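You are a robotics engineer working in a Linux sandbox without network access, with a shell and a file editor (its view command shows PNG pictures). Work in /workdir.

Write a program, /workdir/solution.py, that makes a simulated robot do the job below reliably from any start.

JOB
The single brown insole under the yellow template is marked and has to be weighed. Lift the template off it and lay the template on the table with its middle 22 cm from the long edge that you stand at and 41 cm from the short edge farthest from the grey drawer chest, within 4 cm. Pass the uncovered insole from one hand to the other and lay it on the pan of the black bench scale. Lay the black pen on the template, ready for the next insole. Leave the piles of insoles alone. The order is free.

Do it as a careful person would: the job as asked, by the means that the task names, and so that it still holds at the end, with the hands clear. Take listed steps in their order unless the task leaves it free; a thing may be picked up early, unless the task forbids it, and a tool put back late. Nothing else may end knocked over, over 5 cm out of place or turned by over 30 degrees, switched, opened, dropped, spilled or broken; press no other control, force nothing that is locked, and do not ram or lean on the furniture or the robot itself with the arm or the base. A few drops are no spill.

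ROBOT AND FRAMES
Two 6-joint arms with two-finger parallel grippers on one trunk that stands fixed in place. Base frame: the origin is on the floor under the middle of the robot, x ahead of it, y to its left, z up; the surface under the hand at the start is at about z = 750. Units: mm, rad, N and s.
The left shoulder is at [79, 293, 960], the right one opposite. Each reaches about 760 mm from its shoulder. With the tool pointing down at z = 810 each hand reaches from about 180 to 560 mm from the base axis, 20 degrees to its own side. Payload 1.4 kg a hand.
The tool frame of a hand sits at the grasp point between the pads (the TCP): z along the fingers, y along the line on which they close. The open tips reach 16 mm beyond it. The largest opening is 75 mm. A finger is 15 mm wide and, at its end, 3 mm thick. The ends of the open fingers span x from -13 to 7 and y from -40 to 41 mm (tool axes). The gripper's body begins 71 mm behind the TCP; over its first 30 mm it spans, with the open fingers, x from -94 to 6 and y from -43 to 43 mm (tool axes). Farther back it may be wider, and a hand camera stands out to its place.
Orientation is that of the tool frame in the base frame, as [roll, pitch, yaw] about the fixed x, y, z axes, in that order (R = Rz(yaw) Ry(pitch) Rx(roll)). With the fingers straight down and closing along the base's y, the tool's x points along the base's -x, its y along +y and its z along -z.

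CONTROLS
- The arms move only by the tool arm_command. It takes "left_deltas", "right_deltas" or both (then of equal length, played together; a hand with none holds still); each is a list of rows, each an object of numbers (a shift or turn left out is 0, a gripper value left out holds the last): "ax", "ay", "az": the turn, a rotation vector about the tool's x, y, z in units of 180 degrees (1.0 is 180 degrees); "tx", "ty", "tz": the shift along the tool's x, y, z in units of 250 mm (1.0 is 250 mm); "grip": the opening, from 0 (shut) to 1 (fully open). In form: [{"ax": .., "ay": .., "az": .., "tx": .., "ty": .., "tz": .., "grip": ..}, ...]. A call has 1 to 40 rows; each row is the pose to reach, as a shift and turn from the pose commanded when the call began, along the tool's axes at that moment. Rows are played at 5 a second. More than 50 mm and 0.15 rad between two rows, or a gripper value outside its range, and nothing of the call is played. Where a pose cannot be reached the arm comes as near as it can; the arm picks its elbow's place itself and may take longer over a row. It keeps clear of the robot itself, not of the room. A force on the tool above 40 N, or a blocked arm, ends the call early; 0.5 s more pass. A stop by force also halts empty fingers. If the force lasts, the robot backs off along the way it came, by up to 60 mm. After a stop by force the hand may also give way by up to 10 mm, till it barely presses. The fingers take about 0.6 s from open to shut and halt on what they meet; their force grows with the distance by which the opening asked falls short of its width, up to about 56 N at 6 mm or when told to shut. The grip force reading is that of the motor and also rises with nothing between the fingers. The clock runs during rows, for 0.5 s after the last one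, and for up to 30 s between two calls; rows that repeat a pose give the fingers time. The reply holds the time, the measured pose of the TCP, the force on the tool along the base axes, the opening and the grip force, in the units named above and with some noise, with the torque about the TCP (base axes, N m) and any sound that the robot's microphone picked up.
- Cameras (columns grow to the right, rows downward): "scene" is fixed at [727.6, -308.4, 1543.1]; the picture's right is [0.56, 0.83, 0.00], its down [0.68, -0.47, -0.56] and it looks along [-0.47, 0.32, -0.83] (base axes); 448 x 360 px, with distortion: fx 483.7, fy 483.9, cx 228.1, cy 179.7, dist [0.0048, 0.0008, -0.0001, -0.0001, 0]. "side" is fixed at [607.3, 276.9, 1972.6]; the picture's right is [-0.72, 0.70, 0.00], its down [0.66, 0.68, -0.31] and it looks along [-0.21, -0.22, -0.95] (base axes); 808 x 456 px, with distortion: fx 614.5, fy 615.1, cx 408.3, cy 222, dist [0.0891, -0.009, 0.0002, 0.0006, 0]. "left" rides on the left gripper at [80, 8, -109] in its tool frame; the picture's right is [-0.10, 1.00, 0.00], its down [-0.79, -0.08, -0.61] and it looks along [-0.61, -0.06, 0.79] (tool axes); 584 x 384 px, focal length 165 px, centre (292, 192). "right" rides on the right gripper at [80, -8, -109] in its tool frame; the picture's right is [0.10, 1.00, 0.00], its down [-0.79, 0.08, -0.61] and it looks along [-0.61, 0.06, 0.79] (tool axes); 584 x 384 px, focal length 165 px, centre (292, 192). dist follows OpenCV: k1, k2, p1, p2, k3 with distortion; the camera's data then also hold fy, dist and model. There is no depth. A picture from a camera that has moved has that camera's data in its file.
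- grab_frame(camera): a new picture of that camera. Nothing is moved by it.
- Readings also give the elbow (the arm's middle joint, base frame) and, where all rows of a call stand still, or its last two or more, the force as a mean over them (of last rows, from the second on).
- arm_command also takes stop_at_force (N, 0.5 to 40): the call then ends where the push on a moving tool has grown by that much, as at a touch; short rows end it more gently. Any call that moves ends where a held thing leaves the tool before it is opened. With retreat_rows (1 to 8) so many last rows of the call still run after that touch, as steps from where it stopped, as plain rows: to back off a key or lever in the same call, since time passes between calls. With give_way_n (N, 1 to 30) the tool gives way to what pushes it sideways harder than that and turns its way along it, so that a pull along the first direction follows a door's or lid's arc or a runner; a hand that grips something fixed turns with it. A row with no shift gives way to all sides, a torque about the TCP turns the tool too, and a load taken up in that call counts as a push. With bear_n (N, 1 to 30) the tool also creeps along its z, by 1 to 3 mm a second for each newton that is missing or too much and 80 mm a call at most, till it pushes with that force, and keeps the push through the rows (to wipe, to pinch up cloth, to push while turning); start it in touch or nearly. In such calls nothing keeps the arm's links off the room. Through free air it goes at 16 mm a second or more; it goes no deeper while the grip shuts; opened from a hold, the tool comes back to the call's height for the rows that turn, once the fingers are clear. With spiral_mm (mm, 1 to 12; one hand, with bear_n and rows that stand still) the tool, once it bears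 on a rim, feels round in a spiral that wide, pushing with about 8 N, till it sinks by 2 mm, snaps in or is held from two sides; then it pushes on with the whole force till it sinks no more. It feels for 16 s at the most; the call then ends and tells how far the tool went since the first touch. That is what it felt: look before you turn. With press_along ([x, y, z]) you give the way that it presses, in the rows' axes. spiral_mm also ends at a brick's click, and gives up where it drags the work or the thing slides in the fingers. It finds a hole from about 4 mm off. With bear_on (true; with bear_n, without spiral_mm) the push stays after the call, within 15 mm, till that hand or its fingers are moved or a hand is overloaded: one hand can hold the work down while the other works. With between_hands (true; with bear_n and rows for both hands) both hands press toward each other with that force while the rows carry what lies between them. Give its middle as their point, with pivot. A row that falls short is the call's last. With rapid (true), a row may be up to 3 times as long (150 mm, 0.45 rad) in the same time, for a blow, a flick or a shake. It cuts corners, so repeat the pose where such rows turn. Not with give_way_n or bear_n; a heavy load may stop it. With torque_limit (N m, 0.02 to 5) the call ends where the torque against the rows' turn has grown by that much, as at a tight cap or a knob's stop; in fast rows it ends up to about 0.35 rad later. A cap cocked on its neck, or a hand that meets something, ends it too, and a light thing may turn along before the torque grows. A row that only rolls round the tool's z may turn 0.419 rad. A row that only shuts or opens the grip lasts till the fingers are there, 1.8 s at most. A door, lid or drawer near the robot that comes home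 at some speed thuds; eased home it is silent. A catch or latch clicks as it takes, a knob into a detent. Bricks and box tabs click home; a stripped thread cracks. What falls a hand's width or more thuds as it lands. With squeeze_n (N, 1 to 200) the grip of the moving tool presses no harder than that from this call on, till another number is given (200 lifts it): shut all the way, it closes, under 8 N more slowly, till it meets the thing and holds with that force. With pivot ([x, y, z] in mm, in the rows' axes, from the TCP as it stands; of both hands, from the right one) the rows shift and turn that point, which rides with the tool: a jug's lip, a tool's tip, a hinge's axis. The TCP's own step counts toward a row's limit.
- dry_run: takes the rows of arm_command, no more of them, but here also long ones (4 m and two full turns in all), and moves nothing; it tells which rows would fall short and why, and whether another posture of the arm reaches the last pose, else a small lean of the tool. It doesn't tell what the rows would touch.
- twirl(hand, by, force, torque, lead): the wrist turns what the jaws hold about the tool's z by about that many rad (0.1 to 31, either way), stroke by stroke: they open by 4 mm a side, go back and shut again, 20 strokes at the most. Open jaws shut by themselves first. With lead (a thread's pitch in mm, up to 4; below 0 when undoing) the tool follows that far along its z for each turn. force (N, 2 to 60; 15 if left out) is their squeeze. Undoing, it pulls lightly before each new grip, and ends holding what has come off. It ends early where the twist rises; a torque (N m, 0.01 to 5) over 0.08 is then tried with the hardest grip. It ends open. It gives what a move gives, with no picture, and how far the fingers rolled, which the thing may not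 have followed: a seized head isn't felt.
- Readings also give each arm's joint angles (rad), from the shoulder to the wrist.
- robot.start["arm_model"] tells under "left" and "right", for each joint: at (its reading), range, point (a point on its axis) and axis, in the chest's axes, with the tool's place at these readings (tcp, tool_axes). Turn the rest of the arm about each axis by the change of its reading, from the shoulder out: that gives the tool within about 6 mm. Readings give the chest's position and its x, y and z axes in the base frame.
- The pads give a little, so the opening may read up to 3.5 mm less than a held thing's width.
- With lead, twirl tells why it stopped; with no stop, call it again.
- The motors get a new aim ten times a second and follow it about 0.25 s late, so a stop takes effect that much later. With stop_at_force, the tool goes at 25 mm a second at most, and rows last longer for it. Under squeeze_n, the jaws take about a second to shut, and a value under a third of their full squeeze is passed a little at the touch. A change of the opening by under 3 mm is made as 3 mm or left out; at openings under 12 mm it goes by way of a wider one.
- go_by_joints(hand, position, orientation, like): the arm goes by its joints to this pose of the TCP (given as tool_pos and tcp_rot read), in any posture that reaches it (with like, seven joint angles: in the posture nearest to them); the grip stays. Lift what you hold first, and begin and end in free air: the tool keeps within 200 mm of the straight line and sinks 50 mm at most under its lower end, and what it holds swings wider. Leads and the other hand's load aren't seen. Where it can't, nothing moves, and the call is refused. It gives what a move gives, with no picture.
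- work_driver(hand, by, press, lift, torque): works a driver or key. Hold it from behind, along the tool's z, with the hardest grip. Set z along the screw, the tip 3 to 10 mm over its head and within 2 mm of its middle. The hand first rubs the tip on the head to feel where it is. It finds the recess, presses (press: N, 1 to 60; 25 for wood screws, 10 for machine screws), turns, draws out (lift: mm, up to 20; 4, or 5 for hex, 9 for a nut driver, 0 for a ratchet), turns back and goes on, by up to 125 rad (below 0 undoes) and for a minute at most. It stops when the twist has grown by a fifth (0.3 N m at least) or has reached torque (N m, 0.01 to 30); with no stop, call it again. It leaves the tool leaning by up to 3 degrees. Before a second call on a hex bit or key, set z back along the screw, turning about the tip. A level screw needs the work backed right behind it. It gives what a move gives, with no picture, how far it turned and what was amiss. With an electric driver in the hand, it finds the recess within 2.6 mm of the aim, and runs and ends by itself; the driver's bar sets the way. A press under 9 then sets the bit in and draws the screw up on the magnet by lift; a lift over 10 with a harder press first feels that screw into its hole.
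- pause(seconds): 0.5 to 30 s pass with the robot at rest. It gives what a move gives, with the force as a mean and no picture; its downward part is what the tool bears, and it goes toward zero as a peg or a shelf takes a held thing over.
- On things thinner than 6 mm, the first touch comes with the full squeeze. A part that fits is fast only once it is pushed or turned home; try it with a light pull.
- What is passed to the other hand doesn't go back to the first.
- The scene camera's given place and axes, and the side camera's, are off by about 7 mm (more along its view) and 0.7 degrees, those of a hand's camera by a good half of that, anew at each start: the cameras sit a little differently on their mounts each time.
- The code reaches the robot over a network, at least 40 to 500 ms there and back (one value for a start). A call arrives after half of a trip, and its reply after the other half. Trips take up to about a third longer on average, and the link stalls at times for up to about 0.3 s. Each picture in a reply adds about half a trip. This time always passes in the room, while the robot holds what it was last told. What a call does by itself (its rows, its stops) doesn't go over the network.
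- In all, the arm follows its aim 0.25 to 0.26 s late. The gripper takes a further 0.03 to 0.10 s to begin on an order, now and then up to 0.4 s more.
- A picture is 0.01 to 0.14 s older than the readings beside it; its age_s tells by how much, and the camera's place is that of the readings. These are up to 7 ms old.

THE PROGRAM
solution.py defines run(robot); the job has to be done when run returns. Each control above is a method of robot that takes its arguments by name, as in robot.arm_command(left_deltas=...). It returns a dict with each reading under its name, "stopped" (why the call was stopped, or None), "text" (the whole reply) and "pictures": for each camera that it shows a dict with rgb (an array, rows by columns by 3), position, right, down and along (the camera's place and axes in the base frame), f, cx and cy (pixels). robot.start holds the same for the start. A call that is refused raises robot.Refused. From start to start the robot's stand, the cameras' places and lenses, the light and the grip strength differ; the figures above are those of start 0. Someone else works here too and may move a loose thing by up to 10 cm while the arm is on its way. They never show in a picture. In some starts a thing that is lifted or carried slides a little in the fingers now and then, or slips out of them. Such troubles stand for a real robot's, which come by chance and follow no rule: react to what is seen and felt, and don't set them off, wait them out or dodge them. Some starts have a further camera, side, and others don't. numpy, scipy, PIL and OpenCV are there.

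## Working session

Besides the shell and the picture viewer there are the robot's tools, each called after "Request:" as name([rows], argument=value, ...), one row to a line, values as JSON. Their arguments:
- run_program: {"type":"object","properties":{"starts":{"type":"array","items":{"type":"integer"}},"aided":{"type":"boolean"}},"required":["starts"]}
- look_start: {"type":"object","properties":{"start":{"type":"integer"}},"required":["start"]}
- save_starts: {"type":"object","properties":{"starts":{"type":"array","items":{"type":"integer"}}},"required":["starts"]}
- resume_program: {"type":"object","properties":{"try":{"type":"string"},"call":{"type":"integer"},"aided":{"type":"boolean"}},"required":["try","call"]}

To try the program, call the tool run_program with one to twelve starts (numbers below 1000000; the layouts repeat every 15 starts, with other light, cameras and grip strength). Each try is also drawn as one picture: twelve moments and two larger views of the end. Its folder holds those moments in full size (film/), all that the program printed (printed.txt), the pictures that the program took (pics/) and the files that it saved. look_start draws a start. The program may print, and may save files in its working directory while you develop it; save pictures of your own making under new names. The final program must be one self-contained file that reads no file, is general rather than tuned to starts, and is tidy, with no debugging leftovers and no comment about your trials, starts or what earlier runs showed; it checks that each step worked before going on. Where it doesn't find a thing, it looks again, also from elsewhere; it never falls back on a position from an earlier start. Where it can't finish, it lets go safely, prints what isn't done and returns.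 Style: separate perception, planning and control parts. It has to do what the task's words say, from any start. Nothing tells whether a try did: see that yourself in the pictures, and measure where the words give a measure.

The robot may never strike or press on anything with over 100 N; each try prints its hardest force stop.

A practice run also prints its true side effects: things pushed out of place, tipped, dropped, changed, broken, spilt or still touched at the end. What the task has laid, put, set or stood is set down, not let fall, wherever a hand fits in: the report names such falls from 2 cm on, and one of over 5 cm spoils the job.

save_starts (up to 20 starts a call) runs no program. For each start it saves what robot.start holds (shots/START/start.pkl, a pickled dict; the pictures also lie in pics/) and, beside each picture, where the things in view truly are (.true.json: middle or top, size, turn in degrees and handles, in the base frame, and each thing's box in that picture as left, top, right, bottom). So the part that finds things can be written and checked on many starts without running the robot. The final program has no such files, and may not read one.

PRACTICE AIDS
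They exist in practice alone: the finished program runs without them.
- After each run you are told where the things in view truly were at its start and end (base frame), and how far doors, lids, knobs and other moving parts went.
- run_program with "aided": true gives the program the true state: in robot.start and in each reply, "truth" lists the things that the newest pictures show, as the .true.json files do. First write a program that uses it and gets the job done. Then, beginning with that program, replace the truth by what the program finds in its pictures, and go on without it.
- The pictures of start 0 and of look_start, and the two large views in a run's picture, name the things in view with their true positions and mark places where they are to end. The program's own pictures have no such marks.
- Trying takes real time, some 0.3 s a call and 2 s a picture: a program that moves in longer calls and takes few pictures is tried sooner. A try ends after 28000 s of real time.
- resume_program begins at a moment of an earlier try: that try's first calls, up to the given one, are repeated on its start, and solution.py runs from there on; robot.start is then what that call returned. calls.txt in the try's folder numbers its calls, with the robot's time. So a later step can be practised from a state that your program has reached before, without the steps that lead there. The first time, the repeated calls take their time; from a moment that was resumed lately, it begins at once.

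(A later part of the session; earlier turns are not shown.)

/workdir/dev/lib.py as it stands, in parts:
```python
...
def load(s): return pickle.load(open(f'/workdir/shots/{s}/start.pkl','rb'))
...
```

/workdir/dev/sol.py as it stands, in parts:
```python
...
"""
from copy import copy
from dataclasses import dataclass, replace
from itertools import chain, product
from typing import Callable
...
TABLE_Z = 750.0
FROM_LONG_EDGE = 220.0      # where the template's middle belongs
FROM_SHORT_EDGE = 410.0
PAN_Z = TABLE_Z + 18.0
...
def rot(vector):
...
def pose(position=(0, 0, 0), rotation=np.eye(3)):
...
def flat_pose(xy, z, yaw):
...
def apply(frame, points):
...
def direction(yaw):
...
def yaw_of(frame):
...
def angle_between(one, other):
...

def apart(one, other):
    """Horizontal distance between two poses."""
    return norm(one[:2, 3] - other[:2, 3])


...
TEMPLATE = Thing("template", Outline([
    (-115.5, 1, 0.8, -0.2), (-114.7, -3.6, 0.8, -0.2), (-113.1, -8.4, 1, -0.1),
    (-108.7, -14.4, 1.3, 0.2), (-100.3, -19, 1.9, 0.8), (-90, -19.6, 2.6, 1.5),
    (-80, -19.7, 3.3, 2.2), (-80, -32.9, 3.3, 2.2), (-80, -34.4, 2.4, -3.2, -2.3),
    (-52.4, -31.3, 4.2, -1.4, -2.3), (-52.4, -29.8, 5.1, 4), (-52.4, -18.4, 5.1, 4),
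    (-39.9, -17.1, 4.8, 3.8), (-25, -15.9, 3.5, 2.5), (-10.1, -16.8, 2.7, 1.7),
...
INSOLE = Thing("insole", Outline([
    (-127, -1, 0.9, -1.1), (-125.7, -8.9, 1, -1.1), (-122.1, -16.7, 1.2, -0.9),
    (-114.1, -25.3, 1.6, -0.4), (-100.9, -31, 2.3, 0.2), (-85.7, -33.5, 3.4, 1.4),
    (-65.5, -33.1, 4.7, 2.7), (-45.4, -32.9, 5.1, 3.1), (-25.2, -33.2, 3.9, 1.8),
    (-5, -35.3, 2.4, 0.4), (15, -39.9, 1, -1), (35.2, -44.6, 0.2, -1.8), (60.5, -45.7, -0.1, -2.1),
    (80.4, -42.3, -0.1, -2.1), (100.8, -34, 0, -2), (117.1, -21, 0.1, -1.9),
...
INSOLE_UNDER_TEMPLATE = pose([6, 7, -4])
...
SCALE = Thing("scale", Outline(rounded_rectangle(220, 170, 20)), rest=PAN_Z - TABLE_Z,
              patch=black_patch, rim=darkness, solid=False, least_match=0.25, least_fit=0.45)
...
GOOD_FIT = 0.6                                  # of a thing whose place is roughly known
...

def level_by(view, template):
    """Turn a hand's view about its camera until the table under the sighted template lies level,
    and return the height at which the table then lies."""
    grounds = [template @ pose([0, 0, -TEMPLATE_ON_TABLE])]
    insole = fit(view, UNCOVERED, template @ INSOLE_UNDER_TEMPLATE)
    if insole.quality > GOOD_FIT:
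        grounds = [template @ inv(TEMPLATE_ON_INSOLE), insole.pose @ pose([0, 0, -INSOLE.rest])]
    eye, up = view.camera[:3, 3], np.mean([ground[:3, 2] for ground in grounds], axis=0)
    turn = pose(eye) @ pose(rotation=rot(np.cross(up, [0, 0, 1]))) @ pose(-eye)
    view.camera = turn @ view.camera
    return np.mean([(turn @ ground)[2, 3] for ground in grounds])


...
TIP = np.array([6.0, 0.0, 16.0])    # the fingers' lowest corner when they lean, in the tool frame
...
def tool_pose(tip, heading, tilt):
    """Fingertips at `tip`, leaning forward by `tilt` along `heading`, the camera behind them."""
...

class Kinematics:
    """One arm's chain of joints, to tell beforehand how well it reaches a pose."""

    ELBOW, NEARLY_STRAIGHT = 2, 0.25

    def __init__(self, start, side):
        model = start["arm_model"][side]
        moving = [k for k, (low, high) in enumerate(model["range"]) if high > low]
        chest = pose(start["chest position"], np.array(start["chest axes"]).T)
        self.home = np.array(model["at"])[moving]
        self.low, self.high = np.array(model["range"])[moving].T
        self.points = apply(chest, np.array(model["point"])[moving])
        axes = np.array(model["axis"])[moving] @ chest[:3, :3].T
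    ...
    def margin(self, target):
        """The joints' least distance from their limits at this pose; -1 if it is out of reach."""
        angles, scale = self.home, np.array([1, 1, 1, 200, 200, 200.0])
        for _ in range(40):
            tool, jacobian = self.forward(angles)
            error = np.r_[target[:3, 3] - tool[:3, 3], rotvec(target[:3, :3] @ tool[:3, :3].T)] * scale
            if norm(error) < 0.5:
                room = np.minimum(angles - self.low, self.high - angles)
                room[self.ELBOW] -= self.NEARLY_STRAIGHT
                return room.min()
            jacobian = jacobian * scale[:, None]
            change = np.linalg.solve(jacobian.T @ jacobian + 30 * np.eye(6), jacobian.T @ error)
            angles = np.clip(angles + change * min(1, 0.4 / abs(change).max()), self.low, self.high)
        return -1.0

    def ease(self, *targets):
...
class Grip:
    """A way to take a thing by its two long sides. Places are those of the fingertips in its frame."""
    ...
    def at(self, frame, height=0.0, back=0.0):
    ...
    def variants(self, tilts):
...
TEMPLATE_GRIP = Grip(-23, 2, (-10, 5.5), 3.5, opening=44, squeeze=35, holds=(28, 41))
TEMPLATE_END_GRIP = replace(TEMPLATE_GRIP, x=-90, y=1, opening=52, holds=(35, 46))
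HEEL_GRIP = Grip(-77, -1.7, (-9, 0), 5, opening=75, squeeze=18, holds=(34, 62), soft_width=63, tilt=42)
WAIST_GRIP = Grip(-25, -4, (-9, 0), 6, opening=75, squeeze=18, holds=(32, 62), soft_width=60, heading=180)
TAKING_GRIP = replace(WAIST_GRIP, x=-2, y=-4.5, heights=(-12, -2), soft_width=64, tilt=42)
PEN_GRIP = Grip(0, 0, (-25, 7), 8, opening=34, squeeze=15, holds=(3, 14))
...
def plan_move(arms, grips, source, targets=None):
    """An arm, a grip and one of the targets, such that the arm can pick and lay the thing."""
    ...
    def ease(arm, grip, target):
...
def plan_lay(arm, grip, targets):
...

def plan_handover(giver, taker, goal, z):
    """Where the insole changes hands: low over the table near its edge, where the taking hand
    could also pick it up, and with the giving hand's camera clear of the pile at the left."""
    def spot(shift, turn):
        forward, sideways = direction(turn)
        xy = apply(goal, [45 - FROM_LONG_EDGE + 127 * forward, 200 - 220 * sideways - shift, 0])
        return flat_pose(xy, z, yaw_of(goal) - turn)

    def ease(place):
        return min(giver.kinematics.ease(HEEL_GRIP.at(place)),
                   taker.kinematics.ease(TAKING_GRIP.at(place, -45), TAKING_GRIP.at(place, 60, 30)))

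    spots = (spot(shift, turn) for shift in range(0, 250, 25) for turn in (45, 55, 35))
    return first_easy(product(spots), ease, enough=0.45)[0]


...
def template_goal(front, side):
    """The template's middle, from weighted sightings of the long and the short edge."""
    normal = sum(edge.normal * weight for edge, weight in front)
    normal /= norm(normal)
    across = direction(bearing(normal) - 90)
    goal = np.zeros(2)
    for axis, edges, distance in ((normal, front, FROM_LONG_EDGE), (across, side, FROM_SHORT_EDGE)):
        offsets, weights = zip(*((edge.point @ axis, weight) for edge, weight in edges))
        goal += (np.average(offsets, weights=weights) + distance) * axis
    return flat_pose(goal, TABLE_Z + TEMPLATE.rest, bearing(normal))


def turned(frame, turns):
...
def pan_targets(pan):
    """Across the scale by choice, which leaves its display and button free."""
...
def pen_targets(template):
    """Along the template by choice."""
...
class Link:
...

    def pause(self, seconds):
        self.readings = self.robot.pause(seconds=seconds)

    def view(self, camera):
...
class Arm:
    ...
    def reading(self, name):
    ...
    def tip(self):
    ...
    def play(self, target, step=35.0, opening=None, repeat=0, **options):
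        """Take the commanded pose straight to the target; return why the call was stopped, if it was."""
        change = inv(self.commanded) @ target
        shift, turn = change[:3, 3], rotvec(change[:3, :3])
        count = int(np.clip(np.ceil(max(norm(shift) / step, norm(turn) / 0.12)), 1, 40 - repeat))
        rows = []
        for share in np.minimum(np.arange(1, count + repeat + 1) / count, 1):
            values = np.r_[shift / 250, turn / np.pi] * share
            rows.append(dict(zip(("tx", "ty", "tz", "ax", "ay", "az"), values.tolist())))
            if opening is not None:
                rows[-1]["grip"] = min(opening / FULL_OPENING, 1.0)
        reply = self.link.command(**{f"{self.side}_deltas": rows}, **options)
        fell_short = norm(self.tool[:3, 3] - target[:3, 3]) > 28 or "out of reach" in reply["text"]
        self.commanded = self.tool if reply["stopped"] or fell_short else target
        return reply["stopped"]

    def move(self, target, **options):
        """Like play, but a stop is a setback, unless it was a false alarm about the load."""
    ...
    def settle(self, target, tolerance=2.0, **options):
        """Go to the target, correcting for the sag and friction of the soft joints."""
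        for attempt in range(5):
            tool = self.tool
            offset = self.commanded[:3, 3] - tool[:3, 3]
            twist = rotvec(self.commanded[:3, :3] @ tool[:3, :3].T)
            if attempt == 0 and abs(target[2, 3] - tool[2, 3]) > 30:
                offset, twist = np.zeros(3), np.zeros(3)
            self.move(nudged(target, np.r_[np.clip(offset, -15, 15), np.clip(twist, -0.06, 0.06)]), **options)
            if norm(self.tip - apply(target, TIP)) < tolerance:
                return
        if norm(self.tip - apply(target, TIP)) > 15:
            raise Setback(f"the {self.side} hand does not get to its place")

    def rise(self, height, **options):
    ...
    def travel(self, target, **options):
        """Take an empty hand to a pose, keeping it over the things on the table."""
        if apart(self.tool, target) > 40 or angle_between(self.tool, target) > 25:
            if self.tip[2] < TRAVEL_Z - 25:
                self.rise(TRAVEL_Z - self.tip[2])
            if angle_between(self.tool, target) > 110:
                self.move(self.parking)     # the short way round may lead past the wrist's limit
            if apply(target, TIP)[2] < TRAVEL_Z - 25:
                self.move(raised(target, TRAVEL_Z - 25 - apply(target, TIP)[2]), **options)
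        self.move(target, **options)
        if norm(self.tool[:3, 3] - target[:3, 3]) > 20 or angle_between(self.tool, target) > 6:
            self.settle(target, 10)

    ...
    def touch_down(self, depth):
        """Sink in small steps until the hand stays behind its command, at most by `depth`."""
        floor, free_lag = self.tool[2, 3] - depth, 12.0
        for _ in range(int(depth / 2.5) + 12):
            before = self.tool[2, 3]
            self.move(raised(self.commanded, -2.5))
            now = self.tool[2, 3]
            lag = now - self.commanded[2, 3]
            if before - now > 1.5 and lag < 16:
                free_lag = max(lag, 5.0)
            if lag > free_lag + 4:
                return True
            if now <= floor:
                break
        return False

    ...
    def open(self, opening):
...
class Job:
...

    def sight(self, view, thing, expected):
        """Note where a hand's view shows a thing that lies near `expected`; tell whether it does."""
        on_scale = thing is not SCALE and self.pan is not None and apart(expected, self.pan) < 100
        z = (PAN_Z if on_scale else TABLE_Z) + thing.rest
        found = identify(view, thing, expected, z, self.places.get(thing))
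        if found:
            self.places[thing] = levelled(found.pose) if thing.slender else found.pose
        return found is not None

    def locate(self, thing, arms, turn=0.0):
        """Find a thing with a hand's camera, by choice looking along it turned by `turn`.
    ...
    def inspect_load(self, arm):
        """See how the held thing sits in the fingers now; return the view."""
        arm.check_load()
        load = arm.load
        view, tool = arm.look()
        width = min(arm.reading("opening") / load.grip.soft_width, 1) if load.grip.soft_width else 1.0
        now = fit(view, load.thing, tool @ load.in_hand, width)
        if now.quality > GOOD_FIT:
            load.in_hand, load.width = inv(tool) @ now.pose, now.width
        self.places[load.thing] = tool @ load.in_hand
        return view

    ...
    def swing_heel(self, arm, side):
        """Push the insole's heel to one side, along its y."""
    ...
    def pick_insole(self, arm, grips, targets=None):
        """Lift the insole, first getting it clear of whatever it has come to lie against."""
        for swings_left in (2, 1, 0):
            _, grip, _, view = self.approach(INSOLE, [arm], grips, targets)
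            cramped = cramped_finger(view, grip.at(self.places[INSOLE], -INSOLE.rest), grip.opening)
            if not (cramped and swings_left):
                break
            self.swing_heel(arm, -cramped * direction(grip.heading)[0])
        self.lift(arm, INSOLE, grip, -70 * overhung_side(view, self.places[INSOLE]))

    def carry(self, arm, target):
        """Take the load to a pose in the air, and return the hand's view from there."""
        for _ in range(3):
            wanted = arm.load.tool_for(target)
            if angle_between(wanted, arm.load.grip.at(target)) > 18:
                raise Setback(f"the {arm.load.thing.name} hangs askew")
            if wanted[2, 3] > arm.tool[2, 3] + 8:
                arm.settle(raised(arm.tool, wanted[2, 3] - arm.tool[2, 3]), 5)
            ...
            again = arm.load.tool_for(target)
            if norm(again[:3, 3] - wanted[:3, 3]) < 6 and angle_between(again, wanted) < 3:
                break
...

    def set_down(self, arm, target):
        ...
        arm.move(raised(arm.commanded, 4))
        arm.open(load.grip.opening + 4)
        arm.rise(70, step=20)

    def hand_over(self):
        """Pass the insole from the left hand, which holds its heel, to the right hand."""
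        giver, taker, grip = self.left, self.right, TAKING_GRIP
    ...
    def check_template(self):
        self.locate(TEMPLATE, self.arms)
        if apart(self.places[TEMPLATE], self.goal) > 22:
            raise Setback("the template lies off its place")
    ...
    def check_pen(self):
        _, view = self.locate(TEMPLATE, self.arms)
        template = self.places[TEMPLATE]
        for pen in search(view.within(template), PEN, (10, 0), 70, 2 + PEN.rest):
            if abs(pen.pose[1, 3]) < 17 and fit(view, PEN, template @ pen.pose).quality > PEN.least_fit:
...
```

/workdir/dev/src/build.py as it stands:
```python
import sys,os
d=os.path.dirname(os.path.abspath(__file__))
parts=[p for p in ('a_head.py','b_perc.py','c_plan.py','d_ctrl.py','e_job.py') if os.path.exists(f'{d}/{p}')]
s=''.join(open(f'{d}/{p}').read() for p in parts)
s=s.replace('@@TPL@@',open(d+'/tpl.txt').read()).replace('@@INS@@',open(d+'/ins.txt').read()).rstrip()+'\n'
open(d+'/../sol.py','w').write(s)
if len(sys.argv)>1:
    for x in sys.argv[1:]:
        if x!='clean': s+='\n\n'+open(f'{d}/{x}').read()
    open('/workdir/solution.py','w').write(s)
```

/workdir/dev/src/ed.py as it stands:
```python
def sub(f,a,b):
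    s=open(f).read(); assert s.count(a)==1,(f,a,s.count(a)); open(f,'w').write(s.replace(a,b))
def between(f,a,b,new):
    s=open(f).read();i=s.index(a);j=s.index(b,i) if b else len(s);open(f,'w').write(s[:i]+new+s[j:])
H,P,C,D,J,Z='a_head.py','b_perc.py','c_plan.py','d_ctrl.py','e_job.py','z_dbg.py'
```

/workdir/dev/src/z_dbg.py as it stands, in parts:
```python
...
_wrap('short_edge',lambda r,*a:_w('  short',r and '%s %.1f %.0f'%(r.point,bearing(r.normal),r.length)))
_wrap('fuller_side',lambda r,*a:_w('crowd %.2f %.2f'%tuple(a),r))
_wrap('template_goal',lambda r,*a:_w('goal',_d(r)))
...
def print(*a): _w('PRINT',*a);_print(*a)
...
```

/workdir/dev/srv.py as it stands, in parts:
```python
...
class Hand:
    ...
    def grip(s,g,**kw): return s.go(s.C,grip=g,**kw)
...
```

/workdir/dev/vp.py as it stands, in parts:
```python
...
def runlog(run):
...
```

```bash
cd /workdir/dev; cat vp.py | head -30; cat > t26.py <<'E'
import sys;sys.path.insert(0,'/workdir/dev')
from vp import *
import glob,os
np.set_printoptions(precision=1,suppress=True,linewidth=200)
T=lambda r,s:pose(r[s+'_tool_pos'],Rotation.from_euler('xyz',r[s+'_tcp_rot']).as_matrix())
R=[]
for d in sorted(glob.glob('/workdir/runs/0*')):
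    if not os.path.exists(d+'/log.pkl'): continue
    try: L,P=runlog(os.path.basename(d))
    except Exception as e: continue
    for f in L:
        if f[0]!='fit' or f[2]!='template' or f[6]<0.75: continue
        p=P[f[1]]
        if p[0] not in('left','right') or len(p)<5 or not p[4]: continue
        t=[x for x in p[4] if 'template' in x['name']]
        if not t or p[2][p[0]+'_opening']<70: continue
        tool=T(p[2],p[0]);tip=apply(tool,TIP)
        if tip[2]<850: continue
        c=np.array(t[0]['centre']);F=f[5]
        if c[2]>757.5: continue
        up=F[:3,2];o=[]
        for piv in (None,f[3][:3,3],tip,apply(tool,[0,0,-180])):
            G=F if piv is None else pose(piv)@pose(rotation=rot(np.cross(up,[0,0,1])))@pose(-piv)@F
            o+=list(G[:3,3]-c)
        R.append(o);print(d[-14:],f[1],'%.1f'%np.degrees(np.arccos(up[2])),np.array(o))
R=np.array(R);print(len(R),R.mean(0),R.std(0),abs(R).max(0),sep='\n')
E
python3 t26.py | tail -50
```

```text
import sys,pickle,cv2,numpy as np
sys.path.insert(0,'/workdir/dev')
from sol import *
def getview(P,i):
    cam,p,r,mounts,tr=P[i];v=View(p);v.n=i;v.cam=cam;v.r=r;v.truth=tr
    if cam in('left','right'):
        v.tool=v.camera@inv(nominal_mount(cam));v.camera=v.tool@P[min(i+1,len(P)-1)][3][cam=='right'];mask_gripper(v,v.tool,r[cam+'_opening'])
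    return v
def runlog(run):
    import glob
    return pickle.load(open(glob.glob(f'/workdir/runs/{run}*/log.pkl')[0],'rb'))
TH=dict(template=TEMPLATE,insole=INSOLE,pen=PEN,scale=SCALE)
if __name__=='__main__':
    # vp.py run cols scale x0 y0 x1 y1 idx...
    L,P=runlog(sys.argv[1]);cols,sc=int(sys.argv[2]),float(sys.argv[3]);x0,y0,x1,y1=map(int,sys.argv[4:8]);ims=[]
    for i in map(int,sys.argv[8:]):
        v=getview(P,i);im=cv2.resize(P[i][1]['rgb'][:,:,::-1],None,fx=sc,fy=sc,interpolation=cv2.INTER_CUBIC)
        for l in L:
            if l[1]==i:
                v.camera=l[3];pts,px,_,_=TH[l[2]].outline.silhouette(v,l[5]@np.diag([1,l[7],1,1]))
                for u in px: cv2.circle(im,tuple(np.round(((u+.5)*sc-.5)*16).astype(int)),12,(0,255,0) if l[6]>.6 else (0,0,255),-1,cv2.LINE_AA,4)
        out=np.zeros((int((y1-y0)*sc),int((x1-x0)*sc),3),np.uint8);c=im[int(y0*sc):,int(x0*sc):][:out.shape[0],:out.shape[1]];out[:c.shape[0],:c.shape[1]]=c
        cv2.putText(out,f'{i} {v.cam}',(4,14),0,.5,(0,255,255));ims.append(out)
    while len(ims)%cols: ims.append(ims[0]*0)
    cv2.imwrite('/workdir/dev/out/t.png',np.vstack([np.hstack(ims[i:i+cols]) for i in range(0,len(ims),cols)]))
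s/016_start109 51 3.8 [ -1.3  -5.   -0.9  -5.7   7.4 -10.4  -4.    2.5  -2.4  -7.9  13.5  -7.6]
s/016_start109 53 4.0 [ -2.5  -6.2  -1.4  -6.9   7.3 -11.3  -5.2   2.2  -3.1  -8.9  13.7  -8.5]
uns/017_start0 18 4.9 [ -1.  -12.    2.3 -10.3   4.   -9.5  -6.2  -3.   -0.3 -14.2  10.9  -4.9]
uns/017_start0 65 5.0 [  0.6 -10.4   4.1  -8.2   5.8  -7.7  -4.1  -1.8   1.5 -12.1  12.8  -2.9]
uns/017_start0 66 5.3 [ -0.7 -12.3   3.1  -8.1   6.3  -8.8  -4.8  -2.    0.7 -11.3  14.3  -3.9]
uns/017_start0 68 5.6 [  0.1 -12.9   0.7  -9.8   6.5 -11.9  -5.6  -1.8  -1.7 -13.9  14.5  -6.8]
uns/017_start1 12 2.0 [-0.1 -0.6 -4.2 -4.   5.1 -9.5 -2.6  3.1 -5.1 -5.9  8.  -8.2]
uns/017_start1 48 2.2 [ 1.   1.7 -4.1 -3.3  8.2 -9.8 -1.8  5.9 -4.9 -5.5 11.4 -8.3]
uns/017_start1 49 2.2 [ 1.   1.7 -4.  -3.2  8.1 -9.7 -1.7  5.8 -4.9 -5.3 11.2 -8.2]
uns/017_start1 51 2.1 [ -0.6  -1.1  -4.7  -5.3   4.9 -10.3  -3.7   2.9  -5.6  -7.5   7.8  -9. ]
uns/017_start2 11 3.8 [  1.6  -5.2  -0.4  -2.7   4.8 -10.3  -1.4   1.7  -2.3  -5.5  11.4  -8.6]
uns/017_start2 46 4.0 [ -0.8  -8.1  -2.6  -6.    3.7 -12.4  -4.7   0.8  -3.8  -9.   10.6 -10.9]
uns/017_start2 47 4.0 [ -0.5  -8.3  -2.5  -6.    3.1 -12.5  -4.6   0.2  -3.7  -9.3   9.9 -10.9]
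uns/017_start2 49 3.8 [ -1.   -7.5  -1.5  -5.6   3.2 -10.7  -4.4   0.4  -2.6  -8.5   9.8  -9.2]
uns/017_start3 12 2.5 [  0.5  -0.5  -4.6  -6.8   6.1 -10.5  -3.7   3.3  -5.7  -9.8   8.8  -8.3]
uns/017_start3 62 2.3 [-0.3 -0.4 -2.8 -6.   6.  -8.4 -3.5  3.2 -4.  -8.4  8.8 -6.3]
uns/017_start3 63 2.2 [-0.8 -0.8 -2.9 -6.3  5.6 -8.4 -3.9  2.8 -4.1 -8.7  8.3 -6.3]
uns/017_start3 65 2.6 [  0.1  -0.8  -5.4  -6.    7.6 -11.8  -3.5   4.1  -6.7  -8.4  11.   -9.4]
uns/018_start0 14 4.9 [ -1.6 -12.5   2.5  -9.1   4.6  -8.8  -5.8  -2.9   0.2 -12.3  11.9  -4.2]
uns/018_start0 60 5.3 [ -1.5 -13.3   2.2  -9.5   5.4  -9.5  -6.   -2.8   0.  -12.8  13.2  -4.6]
ns/018_start21 12 4.3 [  2.1  -7.1  -0.8  -6.1   7.4 -11.   -2.5   1.1  -3.   -9.6  13.5  -7. ]
ns/018_start21 41 4.5 [ -0.3  -9.5  -1.5 -11.    4.5 -12.   -6.4  -1.5  -3.4 -15.4  10.4  -7.8]
ns/018_start24 12 5.9 [  0.3 -15.8   2.6 -12.5   2.5 -11.5  -6.8  -5.6  -0.6 -18.   10.2  -6. ]
ns/018_start24 36 6.4 [  1.7 -15.9   0.3 -15.    2.5 -14.3  -7.7  -5.5  -2.4 -21.9  10.2  -8.3]
uns/018_start3 13 2.5 [  0.5   0.3  -4.6  -6.7   6.7 -10.4  -3.6   4.   -5.7  -9.7   9.4  -8.2]
uns/018_start3 43 2.9 [  1.4   1.   -6.1  -7.8   8.7 -13.   -4.2   5.7  -7.4 -11.5  11.7 -10.4]
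ns/018_start30 12 4.8 [ -0.9 -11.9   0.   -8.5   5.1 -10.7  -5.2  -2.4  -2.3 -11.6  12.1  -6.6]
ns/018_start30 36 4.8 [ -0.2 -11.1   0.1  -9.    5.2 -10.4  -5.1  -1.9  -1.9 -12.7  11.9  -6.4]
uns/019_start0 12 5.0 [ -1.5 -13.    1.8 -10.4   3.9  -9.9  -6.5  -3.5  -0.6 -14.1  11.1  -5.1]
ns/019_start21 12 4.2 [  1.6  -7.2  -1.4  -6.8   6.7 -11.3  -3.2   0.7  -3.5 -10.3  12.5  -7.5]
ns/019_start21 62 4.4 [  1.4  -8.   -1.2  -8.5   5.6 -11.4  -4.3  -0.2  -3.2 -12.7  11.3  -7.4]
uns/019_start3 14 2.5 [  0.2  -0.   -4.5  -7.3   6.1 -10.4  -4.1   3.5  -5.5 -10.5   8.7  -8.1]
ns/020_start21 12 4.4 [  2.4  -7.   -1.2  -5.4   7.8 -11.2  -2.    1.4  -3.2  -8.6  14.   -7.2]
ns/020_start21 27 4.1 [  0.3  -8.5  -1.3  -9.    4.5 -11.1  -5.   -1.1  -3.4 -12.9   9.9  -7.3]
ns/020_start24 13 5.9 [  1.1 -15.5   2.8 -12.5   2.4 -11.4  -6.5  -5.5  -0.4 -18.3   9.9  -5.8]
ns/020_start30 12 4.8 [ -0.7 -11.7   0.2  -9.    4.8 -10.5  -5.4  -2.5  -2.1 -12.5  11.6  -6.4]
ns/020_start30 61 4.7 [ -1.1 -12.2  -0.5  -9.4   4.  -10.7  -5.8  -3.1  -2.4 -12.8  10.8  -6.6]
uns/021_start0 12 4.9 [ -1.5 -12.7   2.9 -10.4   3.3  -8.5  -6.4  -3.7   0.5 -14.2  10.2  -4. ]
ns/021_start21 12 4.3 [  1.5  -7.   -1.2  -6.1   7.6 -11.1  -2.8   1.2  -3.2  -9.3  13.8  -7.2]
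ns/021_start24 12 5.8 [  0.7 -15.5   2.3 -12.2   2.3 -11.5  -6.5  -5.6  -0.7 -17.7   9.9  -6. ]
uns/021_start3 13 2.5 [  0.5  -0.2  -4.5  -6.7   6.1 -10.3  -3.7   3.4  -5.5  -9.8   8.7  -8. ]
ns/021_start30 12 4.7 [ -1.5 -11.7   0.4 -10.3   3.9 -10.2  -6.4  -3.   -1.9 -14.   10.3  -6.2]
uns/021_start9 12 6.1 [  1.  -14.5   2.1 -10.7   5.9 -12.5  -5.5  -3.1  -1.2 -15.6  14.4  -6.7]
ns/022_start15 12 5.4 [ -2.2 -13.2   2.2 -10.8   5.1  -9.6  -7.1  -2.8  -0.3 -14.7  13.2  -5.1]
ns/022_start24 12 5.8 [  1.  -15.2   2.3 -12.3   2.3 -11.7  -6.3  -5.5  -0.9 -17.9   9.7  -6.3]
uns/022_start9 12 6.0 [  1.9 -14.5   2.4  -9.8   5.3 -11.9  -4.6  -3.5  -0.8 -14.7  13.6  -6.1]
54
[ -0.2  -8.   -0.9  -7.8   5.4 -10.9  -4.6  -0.1  -2.8 -11.2  11.4  -7.4]
[1.2 5.2 2.7 2.7 1.6 1.5 1.5 3.1 2.2 3.8 1.8 2.2]
[ 2.5 15.9  6.1 15.   8.7 14.7  7.7  5.9  7.4 21.9 15.4 13.1]
```

```bash
cd /workdir/dev/src; cp -r ../src ../src_bak1; cat > /tmp/e.py <<'E'
from ed import *
sub(H,"from itertools import chain, product","from itertools import product")
# A
sub(D,'''    def pause(self, seconds):''','''    def go_by_joints(self, **arguments):
        """Tell whether the robot went."""
        try:
            self.readings = self.robot.go_by_joints(**arguments)
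        except self.robot.Refused:
            return False
        return True

    def pause(self, seconds):''')
sub(D,'''        fell_short = norm(self.tool[:3, 3] - target[:3, 3]) > 28 or "out of reach" in reply["text"]
        self.commanded = self.tool if reply["stopped"] or fell_short else target
        return reply["stopped"]
''','''        self.commanded = target
        if reply["stopped"] or "out of reach" in reply["text"] or distance(self.tool, target) > 32:
            self.stay()
        return reply["stopped"]

    def stay(self):
        """Make the pose that the hand has got to its commanded one, from which the next rows count."""
        self.commanded = self.tool
        self.link.go_by_joints(hand=self.side, position=list(self.reading("tool_pos")),
                               orientation=list(self.reading("tcp_rot")), like=list(self.reading("joint angles")))
''')
sub(D,'''    def go_by_joints(self, **arguments):
        """Tell whether the robot went."""
        try:
            self.readings = self.robot.go_by_joints(**arguments)
        except self.robot.Refused:
            return False
        return True
''','''    def go_by_joints(self, **arguments):
        with suppress(self.robot.Refused):
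            self.readings = self.robot.go_by_joints(**arguments)
''')
sub(H,"from copy import copy","from contextlib import suppress\nfrom copy import copy")
sub(H,'''def apart(one, other):''','''def distance(one, other):
    return norm(one[:3, 3] - other[:3, 3])


def apart(one, other):''')
sub(D,"np.clip(offset, -15, 15)","np.clip(offset, -20, 20)")
sub(D,"if norm(self.tool[:3, 3] - target[:3, 3]) > 20 or","if distance(self.tool, target) > 20 or")
sub(J,"if norm(again[:3, 3] - wanted[:3, 3]) < 6 and","if distance(again, wanted) < 6 and")
sub(D,"self.tool[2, 3] - depth, 12.0","self.tool[2, 3] - depth, 17.0")
sub(D,"int(depth / 2.5) + 12","int(depth / 2.5) + 16")
sub(C,'''    for axis, edges, distance in ((normal, front, FROM_LONG_EDGE), (across, side, FROM_SHORT_EDGE)):''','''    for axis, edges, inset in ((normal, front, FROM_LONG_EDGE), (across, side, FROM_SHORT_EDGE)):''')
sub(C,"weights=weights) + distance) * axis","weights=weights) + inset) * axis")
# B
sub(C,"    ELBOW, NEARLY_STRAIGHT = 2, 0.25\n","    ELBOW, STRAIGHTEST = 2, 0.3     # the robot stretches an arm no further than this\n")
sub(C,"                room[self.ELBOW] -= self.NEARLY_STRAIGHT\n                return room.min()",
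 "                return min(room.min(), 0.4 * (angles[self.ELBOW] - self.STRAIGHTEST))")
sub(C,"enough=0.45","enough=0.35")
# C
sub(P,'''def level_by(view, template):''','''def uprighting(view, up):
    """The turn about a view's camera that makes the direction `up` vertical."""
    eye = view.camera[:3, 3]
    return pose(eye) @ pose(rotation=rot(np.cross(up, [0, 0, 1]))) @ pose(-eye)


def level_by(view, template):''')
sub(P,'''    eye, up = view.camera[:3, 3], np.mean([ground[:3, 2] for ground in grounds], axis=0)
    turn = pose(eye) @ pose(rotation=rot(np.cross(up, [0, 0, 1]))) @ pose(-eye)
''','''    turn = uprighting(view, np.mean([ground[:3, 2] for ground in grounds], axis=0))
''')
sub(J,'''        self.locate(TEMPLATE, self.arms)
        if apart(self.places[TEMPLATE], self.goal) > 22:''','''        _, view = self.locate(TEMPLATE, self.arms)
        template = self.places[TEMPLATE]
        if apart(uprighting(view, template[:3, 2]) @ template, self.goal) > 25:''')
# D
sub(C,"HEEL_GRIP = Grip(-77,","HEEL_GRIP = Grip(-80,")
sub(C,"x=-2, y=-4.5, heights=(-12, -2), soft_width=64","x=-10, y=-4.5, heights=(-11, -2), soft_width=61")
sub(J,'''        arm.open(load.grip.opening + 4)
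        arm.rise(70, step=20)
''','''        arm.open(load.grip.opening + 4)
        if load.grip.soft_width:    # leaning fingers may stay wedged on the insole's broad part
            arm.move(stood_up(arm.commanded, load.grip.tilt - 12), step=10)
        arm.rise(70, step=20)
''')
sub(C,'''class Kinematics:''','''def stood_up(tool, angle):
    """The tool's pose when it leans less by this angle, its fingertips staying where they are."""
    return tool @ pose(TIP) @ pose(rotation=rot([0, np.radians(angle), 0])) @ pose(-TIP)


class Kinematics:''')
# E
sub(J,'''        if now.quality > GOOD_FIT:
            load.in_hand, load.width''','''        between_fingers = abs(apply(inv(now.pose) @ tool, TIP)[1] - load.grip.y) < 4
        if now.quality > GOOD_FIT and between_fingers:
            load.in_hand, load.width''')
# F
sub(J,'''        on_scale = thing is not SCALE and self.pan is not None and apart(expected, self.pan) < 100
        z = (PAN_Z if on_scale else TABLE_Z) + thing.rest
''','''        z = (PAN_Z if thing is not SCALE and self.on_scale(expected) else TABLE_Z) + thing.rest
''')
sub(J,'''    def sight(self, view, thing, expected):''','''    def on_scale(self, place):
        return self.pan is not None and apart(place, self.pan) < 100

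    def sight(self, view, thing, expected):''')
sub(J,'''            if not (cramped and swings_left):
                break
            self.swing_heel(arm, -cramped * direction(grip.heading)[0])
''','''            if not (cramped and swings_left) or self.on_scale(self.places[INSOLE]):
                break
            try:
                self.swing_heel(arm, -cramped * direction(grip.heading)[0])
            except OutOfReach:
                break
''')
E
python3 /tmp/e.py 2>&1 || PYTHONPATH=. python3 /tmp/e.py; python3 build.py; cd ..; cat > t27.py <<'E'
from lib import load
from sol import *
import sol
np.set_printoptions(precision=1,suppress=True)
st=load(0)
class A: pass
arms=[]
for s in('left','right'):
    a=A();a.side=s;a.kinematics=Kinematics(st,s);arms.append(a)
t=tool_pose((500,0,760),30,42);print(apply(stood_up(t,30),TIP),angle_between(stood_up(t,30),tool_pose((500,0,760),30,12)))
STANDS=np.array([(501,98.5),(607.5,205),(608,63),(537,134),(572,98),(572,169)])
for c in STANDS:
    print(c)
    T=flat_pose(c,758,-45);goal=flat_pose(c+[-34,-155],758,-45)
    grips = TEMPLATE_GRIP.variants((35, 42)) + [TEMPLATE_END_GRIP, replace(TEMPLATE_END_GRIP, tilt=42)]
    a,g,t=plan_move(arms,grips,T,turned(goal,(0,10,20,-10)))
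    print('  tpl',a.side,g.x,g.heading,g.tilt,'%.0f'%yaw_of(t),'%.2f'%a.kinematics.ease(g.at(T),g.at(t),g.at(T,60),g.at(t,60)))
    I=T@INSOLE_UNDER_TEMPLATE
    print('  heel %.2f'%arms[0].kinematics.ease(HEEL_GRIP.at(I),HEEL_GRIP.at(I,60)))
    h=plan_handover(*arms,goal,794)
    print('  handover',h[:2,3],h[:2,3]-c,'%.0f'%yaw_of(h),'%.2f %.2f'%(arms[0].kinematics.ease(HEEL_GRIP.at(h)),arms[1].kinematics.ease(TAKING_GRIP.at(h,-45),TAKING_GRIP.at(h,60,30))))
    pan=flat_pose(c+[-121,-323],768,-45)
    t=plan_lay(arms[1],TAKING_GRIP,pan_targets(pan));print('  pan %.0f'%yaw_of(t),'%.2f %.2f'%(arms[1].kinematics.ease(TAKING_GRIP.at(t),TAKING_GRIP.at(t,60)),arms[1].kinematics.ease(stood_up(TAKING_GRIP.at(t),30),stood_up(TAKING_GRIP.at(t,70),30))))
    pen=flat_pose(c+[-196,-109],755,-108)
    a,g,t=plan_move(arms,PEN_GRIP.variants((30,38)),pen,pen_targets(goal))
    print('  pen',a.side,g.heading,g.tilt,'%.0f'%yaw_of(t),'%.2f'%a.kinematics.ease(g.at(pen),g.at(t),g.at(pen,60),g.at(t,60)))
E
python3 t27.py; grep -h "plan \| spot \| fit .* scale" ../runs/029_start1094/trace.txt | head
```

```text
Traceback (most recent call last):
  File "/tmp/e.py", line 1, in <module>
    from ed import *
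ModuleNotFoundError: No module named 'ed'
[500.   0. 760.] 6.150220026844911e-15
[501.   98.5]
  tpl left -23 0.0 35 -45 0.51
  heel 0.76
  handover [438.2  35.2] [-62.8 -63.3] -90 0.61 0.50
  pan -135 0.50 0.65
  pen left 0.0 30 -45 0.35
[607.5 205. ]
  tpl left -23 0.0 35 -45 0.40
  heel 0.55
  handover [479.9 100.9] [-127.6 -104.1] -100 0.36 0.36
  pan -135 0.65 0.32
  pen left 0.0 30 -45 0.21
[608.  63.]
  tpl left -23 0.0 42 -45 0.29
  heel 0.53
  handover [509.8 -35.7] [-98.2 -98.7] -90 0.41 0.38
  pan -135 0.68 0.43
  pen right 180.0 38 150 0.28
[537. 134.]
  tpl left -23 0.0 35 -45 0.49
  heel 0.70
  handover [474.2  70.7] [-62.8 -63.3] -90 0.54 0.37
  pan -135 0.66 0.56
  pen left 0.0 30 -45 0.33
[572.  98.]
  tpl left -23 0.0 35 -45 0.36
  heel 0.62
  handover [479.8  29.2] [-92.2 -68.8] -100 0.41 0.47
  pan -135 0.75 0.51
  pen left 0.0 38 -45 0.28
[572. 169.]
  tpl left -23 0.0 35 -45 0.46
  heel 0.63
  handover [479.8 100.2] [-92.2 -68.8] -100 0.37 0.36
  pan -135 0.74 0.46
  pen left 0.0 30 -45 0.29
  12.3 plan left -23 0.0 35 [545.   21.6 758. ] [  0.    0.  -44.8]
  57.3   fit 15 scale 0.83 w1.00 [ 443.6 -132.5  772.2] [ -3.9   1.1 133.8]
  66.3 plan left -77 0.0 42 [581.7 166.3 752.9] [  0.    0.  -44.3]
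  84.5 spot [498.2  95.4 792.3] [  0.    0.  -89.8]
 162.4   fit 41 scale 0.66 w1.00 [ 443.6 -135.8  770.3] [ -6.1   2.8 131.9]
 163.7 plan right -25 180 30 [ 455.6 -149.2  777.2] [   0.     0.  -138.1]
 164.8 plan right -25 180 30 [ 455.6 -149.2  777.2] [   0.     0.  -138.1]
 166.0 plan right -25 180 30 [ 455.6 -149.2  777.2] [   0.     0.  -138.1]
 167.2 plan right -25 180 30 [ 455.6 -149.2  777.2] [   0.     0.  -138.1]
 168.3 plan right -25 180 30 [ 455.6 -149.2  777.2] [   0.     0.  -138.1]
```

```bash
cd /workdir/dev/src; python3 build.py z_dbg.py; python3 -m pyflakes ../sol.py 2>&1 | head
```

```text
python3.13: No module named pyflakes
```

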